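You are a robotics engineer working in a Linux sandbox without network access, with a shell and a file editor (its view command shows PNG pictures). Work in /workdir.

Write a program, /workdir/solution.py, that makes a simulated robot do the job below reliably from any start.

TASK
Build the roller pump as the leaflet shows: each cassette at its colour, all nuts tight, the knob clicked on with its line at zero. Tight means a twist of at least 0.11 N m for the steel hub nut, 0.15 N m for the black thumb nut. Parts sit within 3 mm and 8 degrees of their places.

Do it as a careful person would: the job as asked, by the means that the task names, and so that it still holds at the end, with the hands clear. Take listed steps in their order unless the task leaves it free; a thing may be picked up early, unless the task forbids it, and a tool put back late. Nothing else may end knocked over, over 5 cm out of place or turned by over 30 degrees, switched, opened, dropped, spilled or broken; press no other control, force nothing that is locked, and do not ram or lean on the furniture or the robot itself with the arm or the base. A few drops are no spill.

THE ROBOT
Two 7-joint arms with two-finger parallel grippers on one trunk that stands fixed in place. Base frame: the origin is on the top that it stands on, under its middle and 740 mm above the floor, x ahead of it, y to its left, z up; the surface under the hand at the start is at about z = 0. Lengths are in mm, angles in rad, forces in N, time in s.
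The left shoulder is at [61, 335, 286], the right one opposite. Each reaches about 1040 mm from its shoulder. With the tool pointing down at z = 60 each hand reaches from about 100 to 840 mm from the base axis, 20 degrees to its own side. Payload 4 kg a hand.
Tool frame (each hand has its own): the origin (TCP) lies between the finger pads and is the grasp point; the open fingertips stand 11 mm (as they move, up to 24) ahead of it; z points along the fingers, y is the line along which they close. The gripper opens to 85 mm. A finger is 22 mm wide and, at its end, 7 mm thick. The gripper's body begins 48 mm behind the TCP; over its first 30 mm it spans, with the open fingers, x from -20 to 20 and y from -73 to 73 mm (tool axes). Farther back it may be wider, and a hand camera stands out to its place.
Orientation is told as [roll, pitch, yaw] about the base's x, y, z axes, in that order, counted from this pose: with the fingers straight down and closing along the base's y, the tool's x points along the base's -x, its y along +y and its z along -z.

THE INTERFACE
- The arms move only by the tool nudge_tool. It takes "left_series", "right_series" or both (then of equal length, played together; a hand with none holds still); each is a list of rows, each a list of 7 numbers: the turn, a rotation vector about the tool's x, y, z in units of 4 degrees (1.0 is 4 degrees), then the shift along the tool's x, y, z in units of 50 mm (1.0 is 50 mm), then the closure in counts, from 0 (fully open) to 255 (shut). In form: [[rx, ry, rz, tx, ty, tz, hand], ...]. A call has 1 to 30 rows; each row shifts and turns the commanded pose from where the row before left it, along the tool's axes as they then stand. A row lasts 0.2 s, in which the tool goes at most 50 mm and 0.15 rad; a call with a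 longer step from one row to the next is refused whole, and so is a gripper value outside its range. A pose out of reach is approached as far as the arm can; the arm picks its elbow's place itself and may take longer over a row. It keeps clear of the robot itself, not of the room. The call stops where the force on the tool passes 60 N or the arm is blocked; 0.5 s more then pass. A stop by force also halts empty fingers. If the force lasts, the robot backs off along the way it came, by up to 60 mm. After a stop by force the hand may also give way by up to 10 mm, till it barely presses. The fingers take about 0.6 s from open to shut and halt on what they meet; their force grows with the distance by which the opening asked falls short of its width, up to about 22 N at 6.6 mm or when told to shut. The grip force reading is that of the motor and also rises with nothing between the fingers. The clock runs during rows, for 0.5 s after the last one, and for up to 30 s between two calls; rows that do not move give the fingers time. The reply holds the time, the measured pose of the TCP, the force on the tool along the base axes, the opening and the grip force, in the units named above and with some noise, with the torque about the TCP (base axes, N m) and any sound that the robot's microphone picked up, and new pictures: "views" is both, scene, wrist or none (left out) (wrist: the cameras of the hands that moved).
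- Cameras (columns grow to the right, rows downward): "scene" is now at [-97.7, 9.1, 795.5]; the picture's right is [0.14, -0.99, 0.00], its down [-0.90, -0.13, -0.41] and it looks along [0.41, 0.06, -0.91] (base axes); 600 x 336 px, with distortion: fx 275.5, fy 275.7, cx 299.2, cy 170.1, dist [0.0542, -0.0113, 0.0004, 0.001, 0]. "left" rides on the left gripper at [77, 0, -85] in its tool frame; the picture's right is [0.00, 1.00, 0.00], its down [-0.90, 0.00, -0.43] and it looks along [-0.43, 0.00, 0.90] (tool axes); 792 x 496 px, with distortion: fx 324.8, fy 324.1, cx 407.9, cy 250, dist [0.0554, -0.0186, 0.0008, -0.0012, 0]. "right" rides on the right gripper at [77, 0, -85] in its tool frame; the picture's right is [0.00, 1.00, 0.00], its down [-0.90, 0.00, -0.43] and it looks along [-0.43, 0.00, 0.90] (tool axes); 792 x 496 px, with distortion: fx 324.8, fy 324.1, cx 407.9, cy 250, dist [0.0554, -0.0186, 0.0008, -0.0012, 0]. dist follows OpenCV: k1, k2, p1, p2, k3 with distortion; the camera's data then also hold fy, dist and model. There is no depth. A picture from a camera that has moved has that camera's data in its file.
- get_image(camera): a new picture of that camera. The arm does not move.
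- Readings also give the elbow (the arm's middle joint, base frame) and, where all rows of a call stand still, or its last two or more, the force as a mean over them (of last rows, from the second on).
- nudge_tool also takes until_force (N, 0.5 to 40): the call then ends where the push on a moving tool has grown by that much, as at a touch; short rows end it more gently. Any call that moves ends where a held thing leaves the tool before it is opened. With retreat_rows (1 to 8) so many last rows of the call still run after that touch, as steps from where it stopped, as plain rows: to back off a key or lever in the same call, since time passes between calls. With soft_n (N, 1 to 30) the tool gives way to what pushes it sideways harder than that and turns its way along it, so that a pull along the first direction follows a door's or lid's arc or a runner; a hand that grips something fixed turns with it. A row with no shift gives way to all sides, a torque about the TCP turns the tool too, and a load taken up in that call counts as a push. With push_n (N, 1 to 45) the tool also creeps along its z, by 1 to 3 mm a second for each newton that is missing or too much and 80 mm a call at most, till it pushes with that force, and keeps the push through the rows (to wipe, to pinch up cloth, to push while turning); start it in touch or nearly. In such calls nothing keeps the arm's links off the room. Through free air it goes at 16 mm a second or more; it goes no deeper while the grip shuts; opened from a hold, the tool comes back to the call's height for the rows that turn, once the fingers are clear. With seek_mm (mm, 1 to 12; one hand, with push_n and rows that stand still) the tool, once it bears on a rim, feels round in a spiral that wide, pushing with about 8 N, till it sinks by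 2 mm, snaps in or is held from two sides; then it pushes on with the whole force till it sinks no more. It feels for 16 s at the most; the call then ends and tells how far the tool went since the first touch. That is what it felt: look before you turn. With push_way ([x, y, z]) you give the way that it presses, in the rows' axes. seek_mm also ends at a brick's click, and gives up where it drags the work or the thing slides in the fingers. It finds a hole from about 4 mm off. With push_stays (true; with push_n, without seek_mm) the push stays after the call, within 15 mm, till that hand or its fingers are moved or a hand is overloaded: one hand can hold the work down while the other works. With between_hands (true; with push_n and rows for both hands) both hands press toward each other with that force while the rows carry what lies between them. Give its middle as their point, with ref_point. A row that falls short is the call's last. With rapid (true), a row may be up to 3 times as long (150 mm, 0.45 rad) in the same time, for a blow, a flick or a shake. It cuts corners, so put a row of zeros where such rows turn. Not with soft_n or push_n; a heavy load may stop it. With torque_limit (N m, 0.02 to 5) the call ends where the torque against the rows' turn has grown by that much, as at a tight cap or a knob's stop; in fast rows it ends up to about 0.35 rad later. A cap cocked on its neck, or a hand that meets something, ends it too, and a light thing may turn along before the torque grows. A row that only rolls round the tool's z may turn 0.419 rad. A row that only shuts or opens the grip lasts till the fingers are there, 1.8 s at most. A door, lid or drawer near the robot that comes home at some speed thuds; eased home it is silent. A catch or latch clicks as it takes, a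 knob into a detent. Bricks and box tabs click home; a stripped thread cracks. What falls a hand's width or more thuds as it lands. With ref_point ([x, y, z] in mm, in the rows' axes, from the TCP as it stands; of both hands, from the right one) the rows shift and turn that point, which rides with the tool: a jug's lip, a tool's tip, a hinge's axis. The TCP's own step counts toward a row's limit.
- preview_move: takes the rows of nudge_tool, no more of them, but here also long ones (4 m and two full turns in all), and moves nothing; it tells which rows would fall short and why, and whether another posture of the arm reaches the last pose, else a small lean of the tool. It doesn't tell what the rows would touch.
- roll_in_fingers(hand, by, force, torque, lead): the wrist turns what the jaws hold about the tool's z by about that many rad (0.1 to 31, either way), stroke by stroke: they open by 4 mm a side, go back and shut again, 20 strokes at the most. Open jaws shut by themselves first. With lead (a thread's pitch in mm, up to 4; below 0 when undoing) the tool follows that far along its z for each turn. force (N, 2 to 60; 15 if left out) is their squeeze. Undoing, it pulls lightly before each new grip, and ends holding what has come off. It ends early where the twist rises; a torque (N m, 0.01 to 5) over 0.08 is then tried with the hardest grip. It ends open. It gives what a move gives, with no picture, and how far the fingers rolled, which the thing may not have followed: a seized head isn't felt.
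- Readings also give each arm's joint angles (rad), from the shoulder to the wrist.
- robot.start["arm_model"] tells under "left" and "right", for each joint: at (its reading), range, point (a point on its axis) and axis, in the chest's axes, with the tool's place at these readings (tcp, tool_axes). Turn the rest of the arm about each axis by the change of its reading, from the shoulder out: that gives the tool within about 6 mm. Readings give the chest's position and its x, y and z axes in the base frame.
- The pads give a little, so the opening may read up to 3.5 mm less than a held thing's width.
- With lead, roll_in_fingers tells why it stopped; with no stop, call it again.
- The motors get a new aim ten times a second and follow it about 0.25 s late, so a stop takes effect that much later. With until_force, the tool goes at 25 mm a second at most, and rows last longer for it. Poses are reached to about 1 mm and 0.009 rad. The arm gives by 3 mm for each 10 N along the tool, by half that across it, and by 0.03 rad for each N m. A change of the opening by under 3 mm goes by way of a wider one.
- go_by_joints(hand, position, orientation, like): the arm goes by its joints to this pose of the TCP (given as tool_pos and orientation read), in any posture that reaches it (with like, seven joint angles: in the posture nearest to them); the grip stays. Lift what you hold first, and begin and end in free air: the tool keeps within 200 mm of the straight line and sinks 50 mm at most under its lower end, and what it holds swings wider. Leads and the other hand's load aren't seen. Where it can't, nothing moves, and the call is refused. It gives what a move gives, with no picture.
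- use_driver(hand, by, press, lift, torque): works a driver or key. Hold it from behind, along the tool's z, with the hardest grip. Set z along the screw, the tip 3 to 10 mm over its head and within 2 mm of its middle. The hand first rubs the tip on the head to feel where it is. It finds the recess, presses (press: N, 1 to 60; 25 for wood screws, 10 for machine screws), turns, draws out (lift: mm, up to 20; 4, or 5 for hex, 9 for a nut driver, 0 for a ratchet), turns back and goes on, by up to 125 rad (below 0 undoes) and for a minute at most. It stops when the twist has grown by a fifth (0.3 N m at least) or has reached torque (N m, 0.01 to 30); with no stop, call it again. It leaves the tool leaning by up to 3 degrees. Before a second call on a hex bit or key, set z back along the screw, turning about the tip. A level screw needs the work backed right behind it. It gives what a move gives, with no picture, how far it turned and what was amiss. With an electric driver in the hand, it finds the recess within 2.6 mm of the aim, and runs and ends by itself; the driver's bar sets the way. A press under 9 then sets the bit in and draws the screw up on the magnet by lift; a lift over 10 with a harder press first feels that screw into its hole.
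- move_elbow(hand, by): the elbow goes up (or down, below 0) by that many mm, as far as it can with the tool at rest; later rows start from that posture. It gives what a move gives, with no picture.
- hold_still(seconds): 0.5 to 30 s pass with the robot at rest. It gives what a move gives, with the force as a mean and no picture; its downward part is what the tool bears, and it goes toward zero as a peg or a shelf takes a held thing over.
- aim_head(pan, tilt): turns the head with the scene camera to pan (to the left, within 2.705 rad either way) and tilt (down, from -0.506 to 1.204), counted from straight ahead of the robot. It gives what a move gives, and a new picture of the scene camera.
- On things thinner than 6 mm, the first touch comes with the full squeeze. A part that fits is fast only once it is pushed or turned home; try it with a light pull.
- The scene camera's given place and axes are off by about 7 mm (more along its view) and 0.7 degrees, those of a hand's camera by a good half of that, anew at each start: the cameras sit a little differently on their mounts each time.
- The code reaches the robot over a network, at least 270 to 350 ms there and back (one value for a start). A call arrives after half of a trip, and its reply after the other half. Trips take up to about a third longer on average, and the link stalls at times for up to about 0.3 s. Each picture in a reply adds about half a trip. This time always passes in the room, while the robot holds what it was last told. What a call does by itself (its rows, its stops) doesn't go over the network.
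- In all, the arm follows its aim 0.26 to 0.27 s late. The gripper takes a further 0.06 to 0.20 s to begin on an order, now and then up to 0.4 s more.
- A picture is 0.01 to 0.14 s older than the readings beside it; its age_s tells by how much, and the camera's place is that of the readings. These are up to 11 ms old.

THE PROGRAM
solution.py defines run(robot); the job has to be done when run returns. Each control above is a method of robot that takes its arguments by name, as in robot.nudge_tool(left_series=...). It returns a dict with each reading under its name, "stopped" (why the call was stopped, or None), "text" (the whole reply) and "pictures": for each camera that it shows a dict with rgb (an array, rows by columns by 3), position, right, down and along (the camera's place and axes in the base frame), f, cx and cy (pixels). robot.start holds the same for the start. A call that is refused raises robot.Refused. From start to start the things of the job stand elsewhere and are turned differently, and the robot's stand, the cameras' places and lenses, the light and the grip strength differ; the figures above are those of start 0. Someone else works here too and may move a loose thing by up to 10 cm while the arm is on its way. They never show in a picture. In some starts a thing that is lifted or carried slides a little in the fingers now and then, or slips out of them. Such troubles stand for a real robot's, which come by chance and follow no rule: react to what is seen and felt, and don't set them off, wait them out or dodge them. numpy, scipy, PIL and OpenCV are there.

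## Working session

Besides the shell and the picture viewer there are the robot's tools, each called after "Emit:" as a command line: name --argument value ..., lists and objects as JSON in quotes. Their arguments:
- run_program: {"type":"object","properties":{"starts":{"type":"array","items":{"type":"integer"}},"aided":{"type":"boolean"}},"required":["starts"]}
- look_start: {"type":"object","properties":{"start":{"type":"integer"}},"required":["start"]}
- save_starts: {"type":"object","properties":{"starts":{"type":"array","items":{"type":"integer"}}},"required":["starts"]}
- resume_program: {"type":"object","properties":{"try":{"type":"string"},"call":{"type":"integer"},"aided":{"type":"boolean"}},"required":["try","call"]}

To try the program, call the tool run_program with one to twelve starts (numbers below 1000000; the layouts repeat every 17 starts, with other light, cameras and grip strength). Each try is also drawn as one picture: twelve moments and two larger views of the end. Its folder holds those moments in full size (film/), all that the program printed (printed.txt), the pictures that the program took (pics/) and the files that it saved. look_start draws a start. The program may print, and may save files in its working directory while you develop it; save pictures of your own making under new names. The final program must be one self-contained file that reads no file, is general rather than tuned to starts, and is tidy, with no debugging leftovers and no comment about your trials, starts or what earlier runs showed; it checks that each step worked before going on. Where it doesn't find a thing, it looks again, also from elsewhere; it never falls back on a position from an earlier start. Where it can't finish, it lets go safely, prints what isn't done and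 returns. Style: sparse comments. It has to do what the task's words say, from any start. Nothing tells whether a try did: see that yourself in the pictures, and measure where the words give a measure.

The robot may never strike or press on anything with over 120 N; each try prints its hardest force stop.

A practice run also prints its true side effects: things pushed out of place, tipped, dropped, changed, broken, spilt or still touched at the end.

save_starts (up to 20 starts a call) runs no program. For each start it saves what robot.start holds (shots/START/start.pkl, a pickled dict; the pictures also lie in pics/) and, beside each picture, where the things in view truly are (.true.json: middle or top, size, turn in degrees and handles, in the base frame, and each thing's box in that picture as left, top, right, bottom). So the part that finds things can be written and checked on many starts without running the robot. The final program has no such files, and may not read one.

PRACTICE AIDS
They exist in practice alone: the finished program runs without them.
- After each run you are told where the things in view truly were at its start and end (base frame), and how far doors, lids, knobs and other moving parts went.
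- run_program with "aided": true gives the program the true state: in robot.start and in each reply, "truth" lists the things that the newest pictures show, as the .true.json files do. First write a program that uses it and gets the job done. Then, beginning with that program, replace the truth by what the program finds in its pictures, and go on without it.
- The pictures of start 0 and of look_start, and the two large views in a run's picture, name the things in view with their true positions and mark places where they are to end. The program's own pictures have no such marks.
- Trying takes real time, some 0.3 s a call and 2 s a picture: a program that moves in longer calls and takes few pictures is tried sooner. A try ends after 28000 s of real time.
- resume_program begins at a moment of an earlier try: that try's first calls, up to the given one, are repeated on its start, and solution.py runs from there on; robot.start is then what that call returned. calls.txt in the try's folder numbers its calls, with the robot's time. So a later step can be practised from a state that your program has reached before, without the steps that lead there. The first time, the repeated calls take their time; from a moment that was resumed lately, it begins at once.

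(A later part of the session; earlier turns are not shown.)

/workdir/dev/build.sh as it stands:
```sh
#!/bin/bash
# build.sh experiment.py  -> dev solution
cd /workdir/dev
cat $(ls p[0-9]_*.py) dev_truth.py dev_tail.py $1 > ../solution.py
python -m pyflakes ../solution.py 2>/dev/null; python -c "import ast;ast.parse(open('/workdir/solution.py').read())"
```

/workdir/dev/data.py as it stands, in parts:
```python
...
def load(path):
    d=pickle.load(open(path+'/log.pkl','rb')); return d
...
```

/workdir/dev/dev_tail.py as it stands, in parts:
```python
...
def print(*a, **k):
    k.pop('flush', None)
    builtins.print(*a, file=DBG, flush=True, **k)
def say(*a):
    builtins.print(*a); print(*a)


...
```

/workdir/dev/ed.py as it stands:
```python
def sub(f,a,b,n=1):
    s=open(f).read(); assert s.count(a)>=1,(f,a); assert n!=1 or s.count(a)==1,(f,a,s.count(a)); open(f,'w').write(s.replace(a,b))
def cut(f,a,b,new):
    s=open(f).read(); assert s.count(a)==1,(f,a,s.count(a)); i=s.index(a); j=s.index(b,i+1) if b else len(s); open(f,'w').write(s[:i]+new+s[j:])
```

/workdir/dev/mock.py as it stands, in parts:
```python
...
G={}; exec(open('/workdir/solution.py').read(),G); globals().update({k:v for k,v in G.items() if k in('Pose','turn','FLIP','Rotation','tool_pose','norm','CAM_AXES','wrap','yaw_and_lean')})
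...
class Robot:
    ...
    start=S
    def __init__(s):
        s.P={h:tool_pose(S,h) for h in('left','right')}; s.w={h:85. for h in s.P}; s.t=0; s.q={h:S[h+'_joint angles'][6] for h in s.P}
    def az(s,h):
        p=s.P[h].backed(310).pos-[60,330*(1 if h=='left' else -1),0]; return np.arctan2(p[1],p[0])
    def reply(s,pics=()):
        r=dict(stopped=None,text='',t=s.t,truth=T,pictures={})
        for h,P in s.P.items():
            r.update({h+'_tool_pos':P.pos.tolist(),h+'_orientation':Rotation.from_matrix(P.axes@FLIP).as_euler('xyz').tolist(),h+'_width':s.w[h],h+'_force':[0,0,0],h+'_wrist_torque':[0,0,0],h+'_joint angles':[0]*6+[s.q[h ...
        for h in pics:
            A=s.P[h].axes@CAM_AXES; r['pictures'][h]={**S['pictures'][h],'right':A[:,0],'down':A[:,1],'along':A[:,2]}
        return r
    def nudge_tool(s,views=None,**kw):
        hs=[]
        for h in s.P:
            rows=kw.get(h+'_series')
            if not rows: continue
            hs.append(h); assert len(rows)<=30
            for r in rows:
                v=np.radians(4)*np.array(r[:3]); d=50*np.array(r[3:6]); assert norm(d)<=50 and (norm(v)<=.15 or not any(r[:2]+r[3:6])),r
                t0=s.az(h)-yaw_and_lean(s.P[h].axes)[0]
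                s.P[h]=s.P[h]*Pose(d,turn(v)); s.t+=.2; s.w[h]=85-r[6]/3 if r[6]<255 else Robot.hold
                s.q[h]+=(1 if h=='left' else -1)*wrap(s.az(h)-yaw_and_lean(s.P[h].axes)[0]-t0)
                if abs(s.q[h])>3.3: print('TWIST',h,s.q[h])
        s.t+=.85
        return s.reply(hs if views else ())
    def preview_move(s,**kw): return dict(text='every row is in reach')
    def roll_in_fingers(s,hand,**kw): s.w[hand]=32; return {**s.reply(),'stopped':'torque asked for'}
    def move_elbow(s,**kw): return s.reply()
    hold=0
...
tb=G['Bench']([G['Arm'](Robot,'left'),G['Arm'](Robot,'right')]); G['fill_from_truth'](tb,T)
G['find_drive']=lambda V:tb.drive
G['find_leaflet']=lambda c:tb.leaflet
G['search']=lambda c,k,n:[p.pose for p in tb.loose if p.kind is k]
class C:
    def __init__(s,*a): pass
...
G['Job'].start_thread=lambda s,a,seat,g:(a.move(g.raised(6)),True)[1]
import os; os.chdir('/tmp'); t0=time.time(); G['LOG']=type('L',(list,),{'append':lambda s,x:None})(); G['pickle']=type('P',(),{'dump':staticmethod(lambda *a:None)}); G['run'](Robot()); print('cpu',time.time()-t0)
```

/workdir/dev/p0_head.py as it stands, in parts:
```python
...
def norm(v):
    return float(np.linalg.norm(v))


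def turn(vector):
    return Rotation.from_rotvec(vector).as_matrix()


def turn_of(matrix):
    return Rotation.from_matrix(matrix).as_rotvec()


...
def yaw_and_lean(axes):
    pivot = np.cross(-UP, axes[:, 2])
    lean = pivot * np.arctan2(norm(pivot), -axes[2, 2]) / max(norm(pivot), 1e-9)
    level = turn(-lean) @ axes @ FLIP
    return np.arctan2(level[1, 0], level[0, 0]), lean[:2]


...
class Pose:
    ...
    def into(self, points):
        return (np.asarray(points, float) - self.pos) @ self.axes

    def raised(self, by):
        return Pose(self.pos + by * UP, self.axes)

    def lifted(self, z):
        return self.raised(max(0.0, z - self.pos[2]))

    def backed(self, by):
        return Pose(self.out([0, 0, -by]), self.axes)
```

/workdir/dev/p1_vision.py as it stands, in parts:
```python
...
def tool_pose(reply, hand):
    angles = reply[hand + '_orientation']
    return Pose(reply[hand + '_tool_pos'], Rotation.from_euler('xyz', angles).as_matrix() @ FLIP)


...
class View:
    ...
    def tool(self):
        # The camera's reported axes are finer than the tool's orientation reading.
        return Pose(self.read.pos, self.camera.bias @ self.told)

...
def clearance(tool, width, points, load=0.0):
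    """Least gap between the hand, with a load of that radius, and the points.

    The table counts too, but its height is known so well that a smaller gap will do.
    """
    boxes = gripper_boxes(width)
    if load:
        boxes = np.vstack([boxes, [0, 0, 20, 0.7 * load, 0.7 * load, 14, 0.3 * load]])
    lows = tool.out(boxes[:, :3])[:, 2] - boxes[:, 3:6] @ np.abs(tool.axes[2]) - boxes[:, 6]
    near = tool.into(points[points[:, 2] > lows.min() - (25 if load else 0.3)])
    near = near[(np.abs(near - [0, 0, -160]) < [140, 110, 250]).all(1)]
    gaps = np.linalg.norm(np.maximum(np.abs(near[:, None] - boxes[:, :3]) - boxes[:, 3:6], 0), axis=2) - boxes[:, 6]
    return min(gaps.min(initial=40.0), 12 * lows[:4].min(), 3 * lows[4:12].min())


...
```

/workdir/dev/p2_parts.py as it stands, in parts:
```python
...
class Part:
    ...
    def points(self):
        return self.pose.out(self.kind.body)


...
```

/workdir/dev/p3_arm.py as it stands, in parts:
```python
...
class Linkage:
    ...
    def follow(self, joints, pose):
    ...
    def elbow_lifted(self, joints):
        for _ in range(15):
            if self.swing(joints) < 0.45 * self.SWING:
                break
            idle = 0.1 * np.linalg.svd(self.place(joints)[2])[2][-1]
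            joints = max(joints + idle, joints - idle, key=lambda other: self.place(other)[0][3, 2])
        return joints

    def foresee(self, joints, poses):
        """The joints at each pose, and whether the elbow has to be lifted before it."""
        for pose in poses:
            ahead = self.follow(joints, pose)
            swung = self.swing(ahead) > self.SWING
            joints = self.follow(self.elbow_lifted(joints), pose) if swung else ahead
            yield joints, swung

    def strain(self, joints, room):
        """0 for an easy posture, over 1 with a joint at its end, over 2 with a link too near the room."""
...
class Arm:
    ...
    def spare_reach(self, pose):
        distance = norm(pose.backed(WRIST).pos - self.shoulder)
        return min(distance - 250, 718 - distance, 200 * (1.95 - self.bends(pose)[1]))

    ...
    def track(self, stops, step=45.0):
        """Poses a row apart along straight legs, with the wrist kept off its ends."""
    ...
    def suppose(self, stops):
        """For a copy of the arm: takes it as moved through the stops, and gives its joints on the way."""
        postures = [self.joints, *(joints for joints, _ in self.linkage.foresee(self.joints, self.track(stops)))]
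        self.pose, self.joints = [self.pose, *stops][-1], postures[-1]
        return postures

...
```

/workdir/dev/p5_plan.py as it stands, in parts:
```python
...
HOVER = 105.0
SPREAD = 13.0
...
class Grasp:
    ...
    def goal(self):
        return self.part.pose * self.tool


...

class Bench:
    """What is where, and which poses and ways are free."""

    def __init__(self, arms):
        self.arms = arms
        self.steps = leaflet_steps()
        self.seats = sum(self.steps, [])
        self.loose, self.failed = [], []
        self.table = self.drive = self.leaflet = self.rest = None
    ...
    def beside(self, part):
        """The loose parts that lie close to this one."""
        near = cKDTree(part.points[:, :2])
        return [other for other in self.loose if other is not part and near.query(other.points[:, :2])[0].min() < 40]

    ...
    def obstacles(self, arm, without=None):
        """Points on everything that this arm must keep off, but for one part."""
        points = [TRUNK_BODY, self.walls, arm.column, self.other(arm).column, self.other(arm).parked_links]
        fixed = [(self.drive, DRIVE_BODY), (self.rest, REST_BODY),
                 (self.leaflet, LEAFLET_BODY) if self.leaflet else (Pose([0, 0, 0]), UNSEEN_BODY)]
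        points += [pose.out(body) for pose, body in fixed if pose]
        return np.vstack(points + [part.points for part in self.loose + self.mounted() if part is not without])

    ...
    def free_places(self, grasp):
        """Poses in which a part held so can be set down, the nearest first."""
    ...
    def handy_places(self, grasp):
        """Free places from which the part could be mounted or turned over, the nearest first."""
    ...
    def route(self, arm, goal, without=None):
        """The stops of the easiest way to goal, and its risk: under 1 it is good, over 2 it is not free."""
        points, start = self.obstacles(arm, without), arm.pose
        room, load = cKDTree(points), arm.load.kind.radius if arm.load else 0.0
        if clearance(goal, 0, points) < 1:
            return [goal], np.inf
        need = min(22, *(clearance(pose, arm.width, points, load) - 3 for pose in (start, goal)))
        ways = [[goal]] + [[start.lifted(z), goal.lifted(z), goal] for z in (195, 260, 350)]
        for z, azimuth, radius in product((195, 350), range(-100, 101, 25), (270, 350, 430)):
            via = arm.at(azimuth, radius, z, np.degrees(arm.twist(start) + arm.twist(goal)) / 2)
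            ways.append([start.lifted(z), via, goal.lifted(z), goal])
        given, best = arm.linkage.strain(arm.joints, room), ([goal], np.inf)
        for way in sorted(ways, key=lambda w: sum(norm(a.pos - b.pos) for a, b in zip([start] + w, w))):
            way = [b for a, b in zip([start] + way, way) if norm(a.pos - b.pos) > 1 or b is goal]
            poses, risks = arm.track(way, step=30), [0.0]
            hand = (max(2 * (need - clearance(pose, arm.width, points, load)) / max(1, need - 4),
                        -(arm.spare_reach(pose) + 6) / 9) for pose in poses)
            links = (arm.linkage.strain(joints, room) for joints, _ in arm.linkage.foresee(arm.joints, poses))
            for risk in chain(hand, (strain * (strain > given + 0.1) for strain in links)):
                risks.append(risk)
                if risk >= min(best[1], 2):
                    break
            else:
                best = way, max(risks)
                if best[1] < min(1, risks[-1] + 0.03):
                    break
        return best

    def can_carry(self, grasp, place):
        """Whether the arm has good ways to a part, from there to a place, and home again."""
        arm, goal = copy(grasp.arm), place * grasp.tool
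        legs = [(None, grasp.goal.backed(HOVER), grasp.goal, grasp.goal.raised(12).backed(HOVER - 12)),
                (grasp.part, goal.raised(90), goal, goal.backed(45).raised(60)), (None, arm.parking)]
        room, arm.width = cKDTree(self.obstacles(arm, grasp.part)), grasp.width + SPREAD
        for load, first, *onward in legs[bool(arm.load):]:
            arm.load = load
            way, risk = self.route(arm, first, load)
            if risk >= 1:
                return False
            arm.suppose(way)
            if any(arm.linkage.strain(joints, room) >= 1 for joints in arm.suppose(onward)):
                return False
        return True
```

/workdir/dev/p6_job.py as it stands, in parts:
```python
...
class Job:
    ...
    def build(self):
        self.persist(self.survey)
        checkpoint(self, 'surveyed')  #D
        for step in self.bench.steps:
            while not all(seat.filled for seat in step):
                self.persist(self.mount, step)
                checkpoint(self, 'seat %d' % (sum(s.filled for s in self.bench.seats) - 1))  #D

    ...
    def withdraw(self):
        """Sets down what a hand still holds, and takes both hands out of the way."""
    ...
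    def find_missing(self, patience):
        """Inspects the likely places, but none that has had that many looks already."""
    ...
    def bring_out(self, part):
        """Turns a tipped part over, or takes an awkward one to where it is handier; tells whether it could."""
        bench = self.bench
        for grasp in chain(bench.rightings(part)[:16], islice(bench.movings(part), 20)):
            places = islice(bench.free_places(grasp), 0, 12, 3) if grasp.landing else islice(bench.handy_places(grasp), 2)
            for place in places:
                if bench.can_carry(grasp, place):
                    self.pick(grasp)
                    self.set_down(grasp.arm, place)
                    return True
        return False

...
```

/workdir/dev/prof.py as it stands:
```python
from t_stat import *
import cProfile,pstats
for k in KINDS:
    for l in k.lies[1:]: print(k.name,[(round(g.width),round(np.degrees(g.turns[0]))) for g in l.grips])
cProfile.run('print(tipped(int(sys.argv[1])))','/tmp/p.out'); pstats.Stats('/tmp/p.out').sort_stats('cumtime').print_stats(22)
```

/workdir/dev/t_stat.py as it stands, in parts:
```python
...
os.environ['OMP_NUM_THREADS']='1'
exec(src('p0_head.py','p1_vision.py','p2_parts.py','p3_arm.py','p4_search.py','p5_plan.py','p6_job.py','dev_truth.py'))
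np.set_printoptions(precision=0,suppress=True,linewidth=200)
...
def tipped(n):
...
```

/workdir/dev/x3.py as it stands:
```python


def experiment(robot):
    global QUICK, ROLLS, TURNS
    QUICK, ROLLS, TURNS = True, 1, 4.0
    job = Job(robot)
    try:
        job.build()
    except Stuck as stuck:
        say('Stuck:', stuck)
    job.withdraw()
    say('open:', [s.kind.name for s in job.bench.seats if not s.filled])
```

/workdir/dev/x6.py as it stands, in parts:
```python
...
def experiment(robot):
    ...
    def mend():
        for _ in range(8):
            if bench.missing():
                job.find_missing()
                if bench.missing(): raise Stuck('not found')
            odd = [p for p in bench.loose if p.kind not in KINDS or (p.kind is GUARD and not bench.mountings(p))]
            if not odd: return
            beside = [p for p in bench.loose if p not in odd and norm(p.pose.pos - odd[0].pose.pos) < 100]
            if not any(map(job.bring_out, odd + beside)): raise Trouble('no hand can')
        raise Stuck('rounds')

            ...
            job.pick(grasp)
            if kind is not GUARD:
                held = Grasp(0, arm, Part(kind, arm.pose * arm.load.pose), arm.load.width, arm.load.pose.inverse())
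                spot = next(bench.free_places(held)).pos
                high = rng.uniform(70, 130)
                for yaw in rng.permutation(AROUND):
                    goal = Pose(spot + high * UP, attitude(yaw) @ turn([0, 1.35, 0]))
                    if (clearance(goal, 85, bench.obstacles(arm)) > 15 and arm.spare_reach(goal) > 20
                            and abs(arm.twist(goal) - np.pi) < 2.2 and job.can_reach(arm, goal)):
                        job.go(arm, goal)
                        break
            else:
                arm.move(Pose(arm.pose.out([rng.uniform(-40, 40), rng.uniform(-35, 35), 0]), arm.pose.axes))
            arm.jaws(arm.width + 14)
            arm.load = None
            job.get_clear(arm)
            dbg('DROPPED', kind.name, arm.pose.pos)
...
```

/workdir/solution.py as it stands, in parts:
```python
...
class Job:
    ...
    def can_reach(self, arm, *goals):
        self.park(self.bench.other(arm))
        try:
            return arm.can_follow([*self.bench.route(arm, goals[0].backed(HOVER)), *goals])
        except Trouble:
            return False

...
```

```bash
cd /workdir/dev; python - <<'E'
from ed import *
sub('p0_head.py','''    return Rotation.from_matrix(matrix).as_rotvec()
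''','''    axis = (matrix - matrix.T)[[2, 0, 1], [1, 2, 0]] / 2 + [0, 0, 1e-12]
    return axis * np.arctan2(norm(axis), (matrix.trace() - 1) / 2) / norm(axis)
''')
cut('p5_plan.py',"        given, best = arm","    def can_carry",'''        given, best, weighed = arm.linkage.strain(arm.joints, room), ([goal], np.inf), 0
        for way in sorted(ways, key=lambda w: sum(norm(a.pos - b.pos) for a, b in zip([start] + w, w))):
            way = [b for a, b in zip([start] + way, way) if norm(a.pos - b.pos) > 1 or b is goal]
            poses, bound = arm.track(way, step=30), min(best[1], 2)
            hand = up_to(bound, (max(0, 2 * (need - clearance(pose, arm.width, points, load)) / max(1, need - 4),
                                     -(arm.spare_reach(pose) + 6) / 9) for pose in poses))
            if hand[-1] >= bound:
                continue
            strains = (arm.linkage.strain(joints, room) for joints, _ in arm.linkage.foresee(arm.joints, poses))
            links = up_to(bound, (strain * (strain > given + 0.1) for strain in strains))
            weighed += 1
            if links[-1] < bound:
                best = way, max(hand + links)
            if best[1] < min(1, max(hand[-1], links[-1]) + 0.03) and best[0] is way or best[1] < 2 and weighed > 7:
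                break
        return best

''')
sub('p5_plan.py','''class Bench:''','''def up_to(bound, values):
    """The values as far as the first that reaches the bound."""
    taken = []
    for value in values:
        taken.append(value)
        if value >= bound:
            break
    return taken


class Bench:''')
sub('p1_vision.py','''    near = tool.into(points[points[:, 2] > lows.min() - (25 if load else 0.3)])
''','''    near = tool.into(points[points[:, 2] > lows.min() - (25 if load else 0.3)])
''')
E
export OMP_NUM_THREADS=1 OPENBLAS_NUM_THREADS=1; timeout 575 python prof.py 21 | cut -c1-150 | tail -n 32
```

```text
Tue Dec 22 05:52:02 2026    /tmp/p.out

         7399754 function calls (7393374 primitive calls) in 35.639 seconds

   Ordered by: cumulative time
   List reduced from 369 to 22 due to restriction <22>

   ncalls  tottime  percall  cumtime  percall filename:lineno(function)
        1    0.000    0.000   35.639   35.639 {built-in method builtins.exec}
        1    0.000    0.000   35.639   35.639 <string>:1(<module>)
        1    0.004    0.004   35.638   35.638 /workdir/dev/t_stat.py:55(tipped)
        1    0.000    0.000   35.435   35.435 /workdir/dev/t_stat.py:37(mount)
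        1    0.000    0.000   35.288   35.288 <string>:1775(fetch)
  281/253    0.001    0.000   34.456    0.136 {built-in method builtins.any}
        1    0.001    0.001   34.445   34.445 <string>:1753(bring_out)
       14    0.058    0.004   30.460    2.176 <string>:1446(can_carry)
       35    0.186    0.005   29.993    0.857 <string>:1418(route)
      547    0.030    0.000   20.763    0.038 <string>:1178(up_to)
    12520    0.104    0.000   15.518    0.001 <string>:1433(<genexpr>)
    15265    7.741    0.001   14.415    0.001 <string>:225(clearance)
      494    0.164    0.000    7.890    0.016 <string>:799(track)
     2199    0.005    0.000    5.206    0.002 <string>:1438(<genexpr>)
     2199    0.010    0.000    5.201    0.002 <string>:1437(<genexpr>)
     2688    0.018    0.000    4.123    0.002 <string>:730(foresee)
   139721    3.520    0.000    3.520    0.000 {method 'reduce' of 'numpy.ufunc' objects}
    43006    0.695    0.000    3.468    0.000 <string>:810(between)
    10647    0.854    0.000    3.362    0.000 <string>:698(place)
     1007    0.603    0.001    3.236    0.003 <string>:1323(room)
    15096    0.127    0.000    3.183    0.000 <string>:790(spare_reach)
```

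```bash
cd /workdir/dev; cat > t_why.py <<'E'
from t_stat import *
import t_stat
np.set_printoptions(precision=2,suppress=True,linewidth=200)
r0=Bench.route
def route(self,arm,goal,without=None):
    t0=time.time(); way,risk=r0(self,arm,goal,without)
    msg=''
    if risk>=1:
        pts=self.obstacles(arm,without); room=cKDTree(pts); load=arm.load.kind.radius if arm.load else 0
        if not np.isfinite(risk): way=[arm.pose.lifted(260),goal.lifted(260),goal]
        P=arm.track(way,30); J=[j for j,_ in arm.linkage.foresee(arm.joints,P)]; S=[arm.linkage.strain(j,room) for j in J]; k=np.argmax(S)
        C=[clearance(p,arm.width,pts,load) for p in P]; R=[arm.spare_reach(p) for p in P]
        msg='strain %.2f at %d/%d %s clear %.0f at %d (ends %.0f %.0f) reach %.0f at %d'%(S[k],k,len(S),J[k],min(C),np.argmin(C),C[0],C[-1],min(R),np.argmin(R))
    print(arm.name[0],'load' if arm.load else '    ',goal.pos.round(),np.degrees(yaw_and_lean(goal.axes)[1]).round(),'risk %.2f %.1fs'%(risk,time.time()-t0),msg)
    return way,risk
Bench.route=route
print(tipped(int(sys.argv[1])))
E
export OMP_NUM_THREADS=1 OPENBLAS_NUM_THREADS=1; python t_why.py 21 | head -n 24 & python t_why.py 9 > /tmp/w9; wait; head -n 24 /tmp/w9
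```

```text
l      [348. 238. 128.] [ 2. 18.] risk 0.00 0.1s 
l load [314. 276. 110.] [-66. -28.] risk 1.40 0.6s strain 1.40 at 15/16 [-1.17  1.05 -0.21  2.45 -1.04  0.91  3.35] clear 40 at 0 (ends 40 40) reach -1 at 11
l      [348. 238. 128.] [ 2. 18.] risk 0.00 0.1s 
l load [314. 226. 110.] [-66. -28.] risk inf 2.2s strain 1.82 at 25/26 [-0.6   1.13  0.36  2.58 -1.28  1.39  3.78] clear 40 at 0 (ends 40 40) reach -33 at 22
l      [348. 238. 128.] [ 2. 18.] risk 0.00 0.1s 
l load [339. 326. 110.] [-66. -28.] risk 1.20 0.6s strain 1.20 at 16/17 [-1.17  1.   -0.19  2.27 -0.92  1.05  3.15] clear 40 at 0 (ends 40 40) reach 36 at 10
l      [348. 238. 128.] [ 2. 18.] risk 0.00 0.1s 
l load [328. 367. 110.] [-43. -58.] risk inf 2.8s strain 1.80 at 25/26 [-1.23  1.11  0.25  2.58 -1.28  1.28  3.75] clear 40 at 0 (ends 40 40) reach -34 at 22
l      [328. 240. 131.] [1. 9.] risk 0.00 0.1s 
l load [315. 274. 110.] [-65. -28.] risk 1.35 0.7s strain 1.35 at 15/16 [-1.23  1.06 -0.3   2.45 -1.03  0.83  3.3 ] clear 40 at 0 (ends 40 40) reach -14 at 10
l      [328. 240. 131.] [1. 9.] risk 0.00 0.1s 
l load [315. 224. 110.] [-65. -28.] risk inf 2.3s strain 1.79 at 24/25 [-0.68  1.1   0.24  2.59 -1.32  1.27  3.74] clear 40 at 0 (ends 40 40) reach -35 at 22
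l      [328. 240. 131.] [1. 9.] risk 0.00 0.1s 
l load [340. 324. 110.] [-65. -28.] risk 1.12 0.6s strain 1.12 at 16/17 [-1.25  1.01 -0.31  2.28 -0.88  0.95  3.07] clear 40 at 0 (ends 40 40) reach 17 at 9
l      [328. 240. 131.] [1. 9.] risk 0.00 0.1s 
l load [278. 175. 110.] [-70.   9.] risk 1.17 0.6s strain 1.17 at 16/17 [-0.76  1.03 -0.34  2.35 -0.89  0.88  3.12] clear 40 at 0 (ends 40 40) reach 41 at 13
r      [328. 240. 131.] [1. 9.] risk 0.00 0.1s 
r load [275. 178. 110.] [ -9. -70.] risk inf 3.2s strain 7.19 at 17/21 [ 2.04  1.    0.6   1.49  0.79  1.17 -2.22] clear -0 at 9 (ends 40 12) reach 14 at 4
r      [328. 240. 131.] [1. 9.] risk 0.00 0.1s 
r load [275. 153. 110.] [ -9. -70.] risk inf 3.5s strain 7.51 at 15/21 [ 2.08  0.86  0.62  1.57  0.83  1.21 -2.17] clear 11 at 9 (ends 40 34) reach 14 at 4
r      [328. 240. 131.] [1. 9.] risk 0.00 0.1s 
r load [250. 153. 110.] [ -9. -70.] risk inf 3.4s strain 7.25 at 15/21 [ 2.11  0.86  0.6   1.56  0.81  1.26 -2.18] clear 9 at 8 (ends 40 40) reach 14 at 4
r      [328. 240. 131.] [1. 9.] risk 0.00 0.1s 
r load [350. 153. 110.] [ -9. -70.] risk 0.58 1.7s 
r      [177. -15. 109.] [ 0. 36.] risk 0.00 0.1s 
r load [153. -88. 119.] [ 39. -70.] risk inf 3.1s strain 1.90 at 31/32 [ 2.51  1.29 -0.16  2.58  1.24  1.24 -3.89] clear 17 at 31 (ends 40 17) reach -54 at 27
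r      [177. -15. 109.] [ 0. 36.] risk 0.00 0.1s 
r load [249. 125. 119.] [ -1. -80.] risk inf 3.1s strain 7.53 at 16/26 [ 1.71  0.47 -0.04  1.81  0.95  1.27 -2.09] clear -12 at 14 (ends 40 38) reach 78 at 20
r      [177. -15. 109.] [ 0. 36.] risk 0.00 0.1s 
r load [274. 125. 119.] [ -1. -80.] risk inf 2.6s strain 7.34 at 19/26 [ 1.84  0.7   0.11  1.81  1.2   1.38 -2.44] clear -5 at 15 (ends 40 38) reach 84 at 20
r      [177. -15. 109.] [ 0. 36.] risk 0.00 0.1s 
r load [274. 175. 119.] [ -1. -80.] risk inf 3.0s strain 7.46 at 25/26 [ 1.88  1.15  0.22  1.57  1.2   1.33 -2.67] clear 23 at 14 (ends 40 40) reach 80 at 20
r      [168.  21. 109.] [-18.  31.] risk 0.00 0.1s 
r load [153. -88. 119.] [ 39. -70.] risk inf 3.9s strain 1.90 at 26/27 [ 2.52  1.29 -0.15  2.58  1.24  1.23 -3.89] clear 14 at 12 (ends 30 17) reach -54 at 22
r      [168.  21. 109.] [-18.  31.] risk 0.00 0.1s 
r load [249. 125. 119.] [ -1. -80.] risk inf 3.2s strain 7.00 at 16/27 [ 1.72  0.5   0.02  1.71  0.82  1.31 -1.81] clear 30 at 15 (ends 30 38) reach 51 at 4
r      [168.  21. 109.] [-18.  31.] risk 0.00 0.1s 
r load [274. 125. 119.] [ -1. -80.] risk inf 2.9s strain 7.23 at 22/27 [ 1.93  0.86  0.25  1.8   1.22  1.35 -2.61] clear 30 at 0 (ends 30 38) reach 51 at 4
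r      [168.  21. 109.] [-18.  31.] risk 0.00 0.1s 
r load [274. 175. 119.] [ -1. -80.] risk inf 3.3s strain 7.52 at 21/27 [ 1.93  0.87  0.31  1.62  1.18  1.36 -2.42] clear 30 at 0 (ends 30 40) reach 51 at 4
l      [168.  21. 109.] [-18.  31.] risk 0.00 0.1s 
l load [182.  75. 119.] [-77.  21.] risk inf 2.4s strain 1.83 at 30/31 [-0.19  1.24  0.    2.56 -1.3   1.15  3.78] clear 30 at 0 (ends 30 40) reach -43 at 26
l      [168.  21. 109.] [-18.  31.] risk 0.00 0.1s 
l load [207.  50. 119.] [-77.  21.] risk 1.66 1.6s strain 1.66 at 33/34 [-0.32  1.24 -0.31  2.49 -1.37  0.93  3.61] clear 30 at 0 (ends 30 40) reach -18 at 30
l      [168.  21. 109.] [-18.  31.] risk 0.00 0.1s 
l load [232.  -0. 119.] [-77.  21.] risk 1.60 0.8s strain 1.60 at 21/22 [-0.12  1.19 -0.32  2.41 -1.52  1.03  3.55] clear 34 at 0 (ends 34 40) reach 17 at 15
l      [168.  21. 109.] [-18.  31.] risk 0.00 0.1s 
l load [232.  50. 119.] [-77.  21.] risk 1.53 0.9s strain 1.53 at 27/28 [-0.31  1.19 -0.31  2.41 -1.31  0.97  3.48] clear 30 at 0 (ends 30 40) reach 5 at 22
```

```bash
cd /workdir/dev; python - <<'E'
from ed import *
cut('p5_plan.py',"    def can_carry",None,'''    def can_carry(self, grasp, place):
        """Whether the arm has good ways to a part, from there to a place, and home again."""
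        goal, room = place * grasp.tool, cKDTree(self.obstacles(grasp.arm, grasp.part))
        legs = [(None, grasp.goal.backed(HOVER), grasp.goal, grasp.goal.raised(12).backed(HOVER - 12)),
                (grasp.part, goal.raised(90), goal, goal.backed(45).raised(60)), (None, grasp.arm.parking)]
        for roughly in (True, False):
            arm = copy(grasp.arm)
            arm.width = grasp.width + SPREAD
            for load, first, *onward in legs[bool(arm.load):]:
                arm.load = load
                way, risk = ([first], 0) if roughly else self.route(arm, first, load)
                arm.suppose(way)
                if risk >= 1 or any(arm.linkage.strain(joints, room) >= 1 for joints in arm.suppose(onward)):
                    return False
        return True
''')
sub('p6_job.py',"islice(bench.free_places(grasp), 0, 12, 3) if grasp.landing else islice(bench.handy_places(grasp), 2)","islice(bench.free_places(grasp), 0, 45, 3) if grasp.landing else islice(bench.handy_places(grasp), 3)")
E
export OMP_NUM_THREADS=1 OPENBLAS_NUM_THREADS=1; timeout 578 python t_stat.py tipped 120
```

```text
(13, True, 'thumb nut', 3, array([282., -97.]), 5, ['RISK1.7', 'r:turn thumb nut3', 'l:turn thumb nut2'], 21)
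(28, True, 'orange cassette', 2, array([ 240., -324.]), 32, ['r:turn orange cassette2', 'r:move orange cassette1', 'r:turn orange cassette1'], 11)
(81, True, 'rotor', 1, array([144., 139.]), 40, ['r:move rotor1', 'r:turn rotor1'], 33)
(83, False, 'guard', 0, array([ 304., -141.]), 33, ['FAIL'], 1)
(84, False, 'orange cassette', 2, array([ 156., -155.]), 6, ['FAIL'], 0)
(109, False, 'blue cassette', 1, array([ 184., -114.]), 8, ['FAIL'], 1)
0.975 6.183333333333334
```

```bash
cd /workdir/dev; python - <<'E'
from ed import *
f='mock.py'
cut(f,"    def __init__(s):","    def reply",'''    def __init__(s):
        s.P={h:tool_pose(S,h) for h in('left','right')}; s.w={h:85. for h in s.P}; s.t=0; s.q={h:np.array(S[h+'_joint angles']) for h in s.P}
        s.K={h:G['Linkage'](S['arm_model'][h],S['chest position']) for h in s.P}
''')
sub(f,"[0]*6+[s.q[h]]","s.q[h].tolist()")
cut(f,"                t0=s.az(h)","        s.t+=.85",'''                s.P[h]=s.P[h]*Pose(d,turn(v)); s.t+=.2; s.w[h]=85-r[6]/3 if r[6]<255 else Robot.hold
                s.q[h]=s.K[h].follow(s.q[h],s.P[h])
                if (np.abs(s.q[h])>s.K[h].limits[:,1]).any(): print('LIMIT',h,s.q[h])
''')
sub(f,"    def preview_move(s,**kw): return dict(text='every row is in reach')\n","")
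sub(f,"def move_elbow(s,**kw): return s.reply()","def move_elbow(s,hand,by): s.q[hand]=s.K[hand].elbow_lifted(s.q[hand]); s.t+=2.6; Robot.lifts+=1; return s.reply()")
sub(f,"    hold=0","    hold=lifts=0")
sub(f,"G['find_leaflet']=","G['find_table']=lambda V,s:np.array([[-70,tb.drive.pos[1]-700],tb.drive.pos[:2]+[430,700]])\nG['find_leaflet']=")
sub(f,"print('cpu',time.time()-t0)","print('cpu',time.time()-t0,'t',G['STATE']['t'],'lifts',Robot.lifts)")
f='x6.py'
sub(f,"job.find_missing()","job.find_missing(3)")
sub(f,'''            beside = [p for p in bench.loose if p not in odd and norm(p.pose.pos - odd[0].pose.pos) < 100]
            if not any(map(job.bring_out, odd + beside))''','''            if not any(map(job.bring_out, odd + bench.beside(odd[0])))''')
sub(f,"and job.can_reach(arm, goal)):","and bench.route(arm, goal)[1] < 1):")
E
export OMP_NUM_THREADS=1 OPENBLAS_NUM_THREADS=1; ./build.sh x3.py; for i in 2 13; do python mock.py $i; grep -c . /tmp/dbg.txt; grep -E "risk|Trying|No look" /tmp/dbg.txt; done
```

```text
open: []
cpu 32.61948800086975 t 505.1499999999942 lifts 2
open: []
cpu 36.545624017715454 t 516.0499999999953 lifts 1grep: /tmp/dbg.txt: No such file or directory
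grep: /tmp/dbg.txt: No such file or directory
grep: /tmp/dbg.txt: No such file or directory
grep: /tmp/dbg.txt: No such file or directory
```

```bash
cd /workdir/dev; cat > x7.py <<'E'


def experiment(robot):
    job = Job(robot)
    try:
        job.build()
    except (Stuck, robot.Refused) as stuck:
        say('Stuck:', stuck)
    job.withdraw()
    say('open:', [s.kind.name for s in job.bench.seats if not s.filled])
E
./build.sh x7.py; python mock.py 7; tail -n 3 dbg.txt
```

```text
open: []
cpu 29.74350118637085 t 468.8999999999945 lifts 0
[292 463] CHECKPOINT seat 12
open: []
cpu 30.86526127
```

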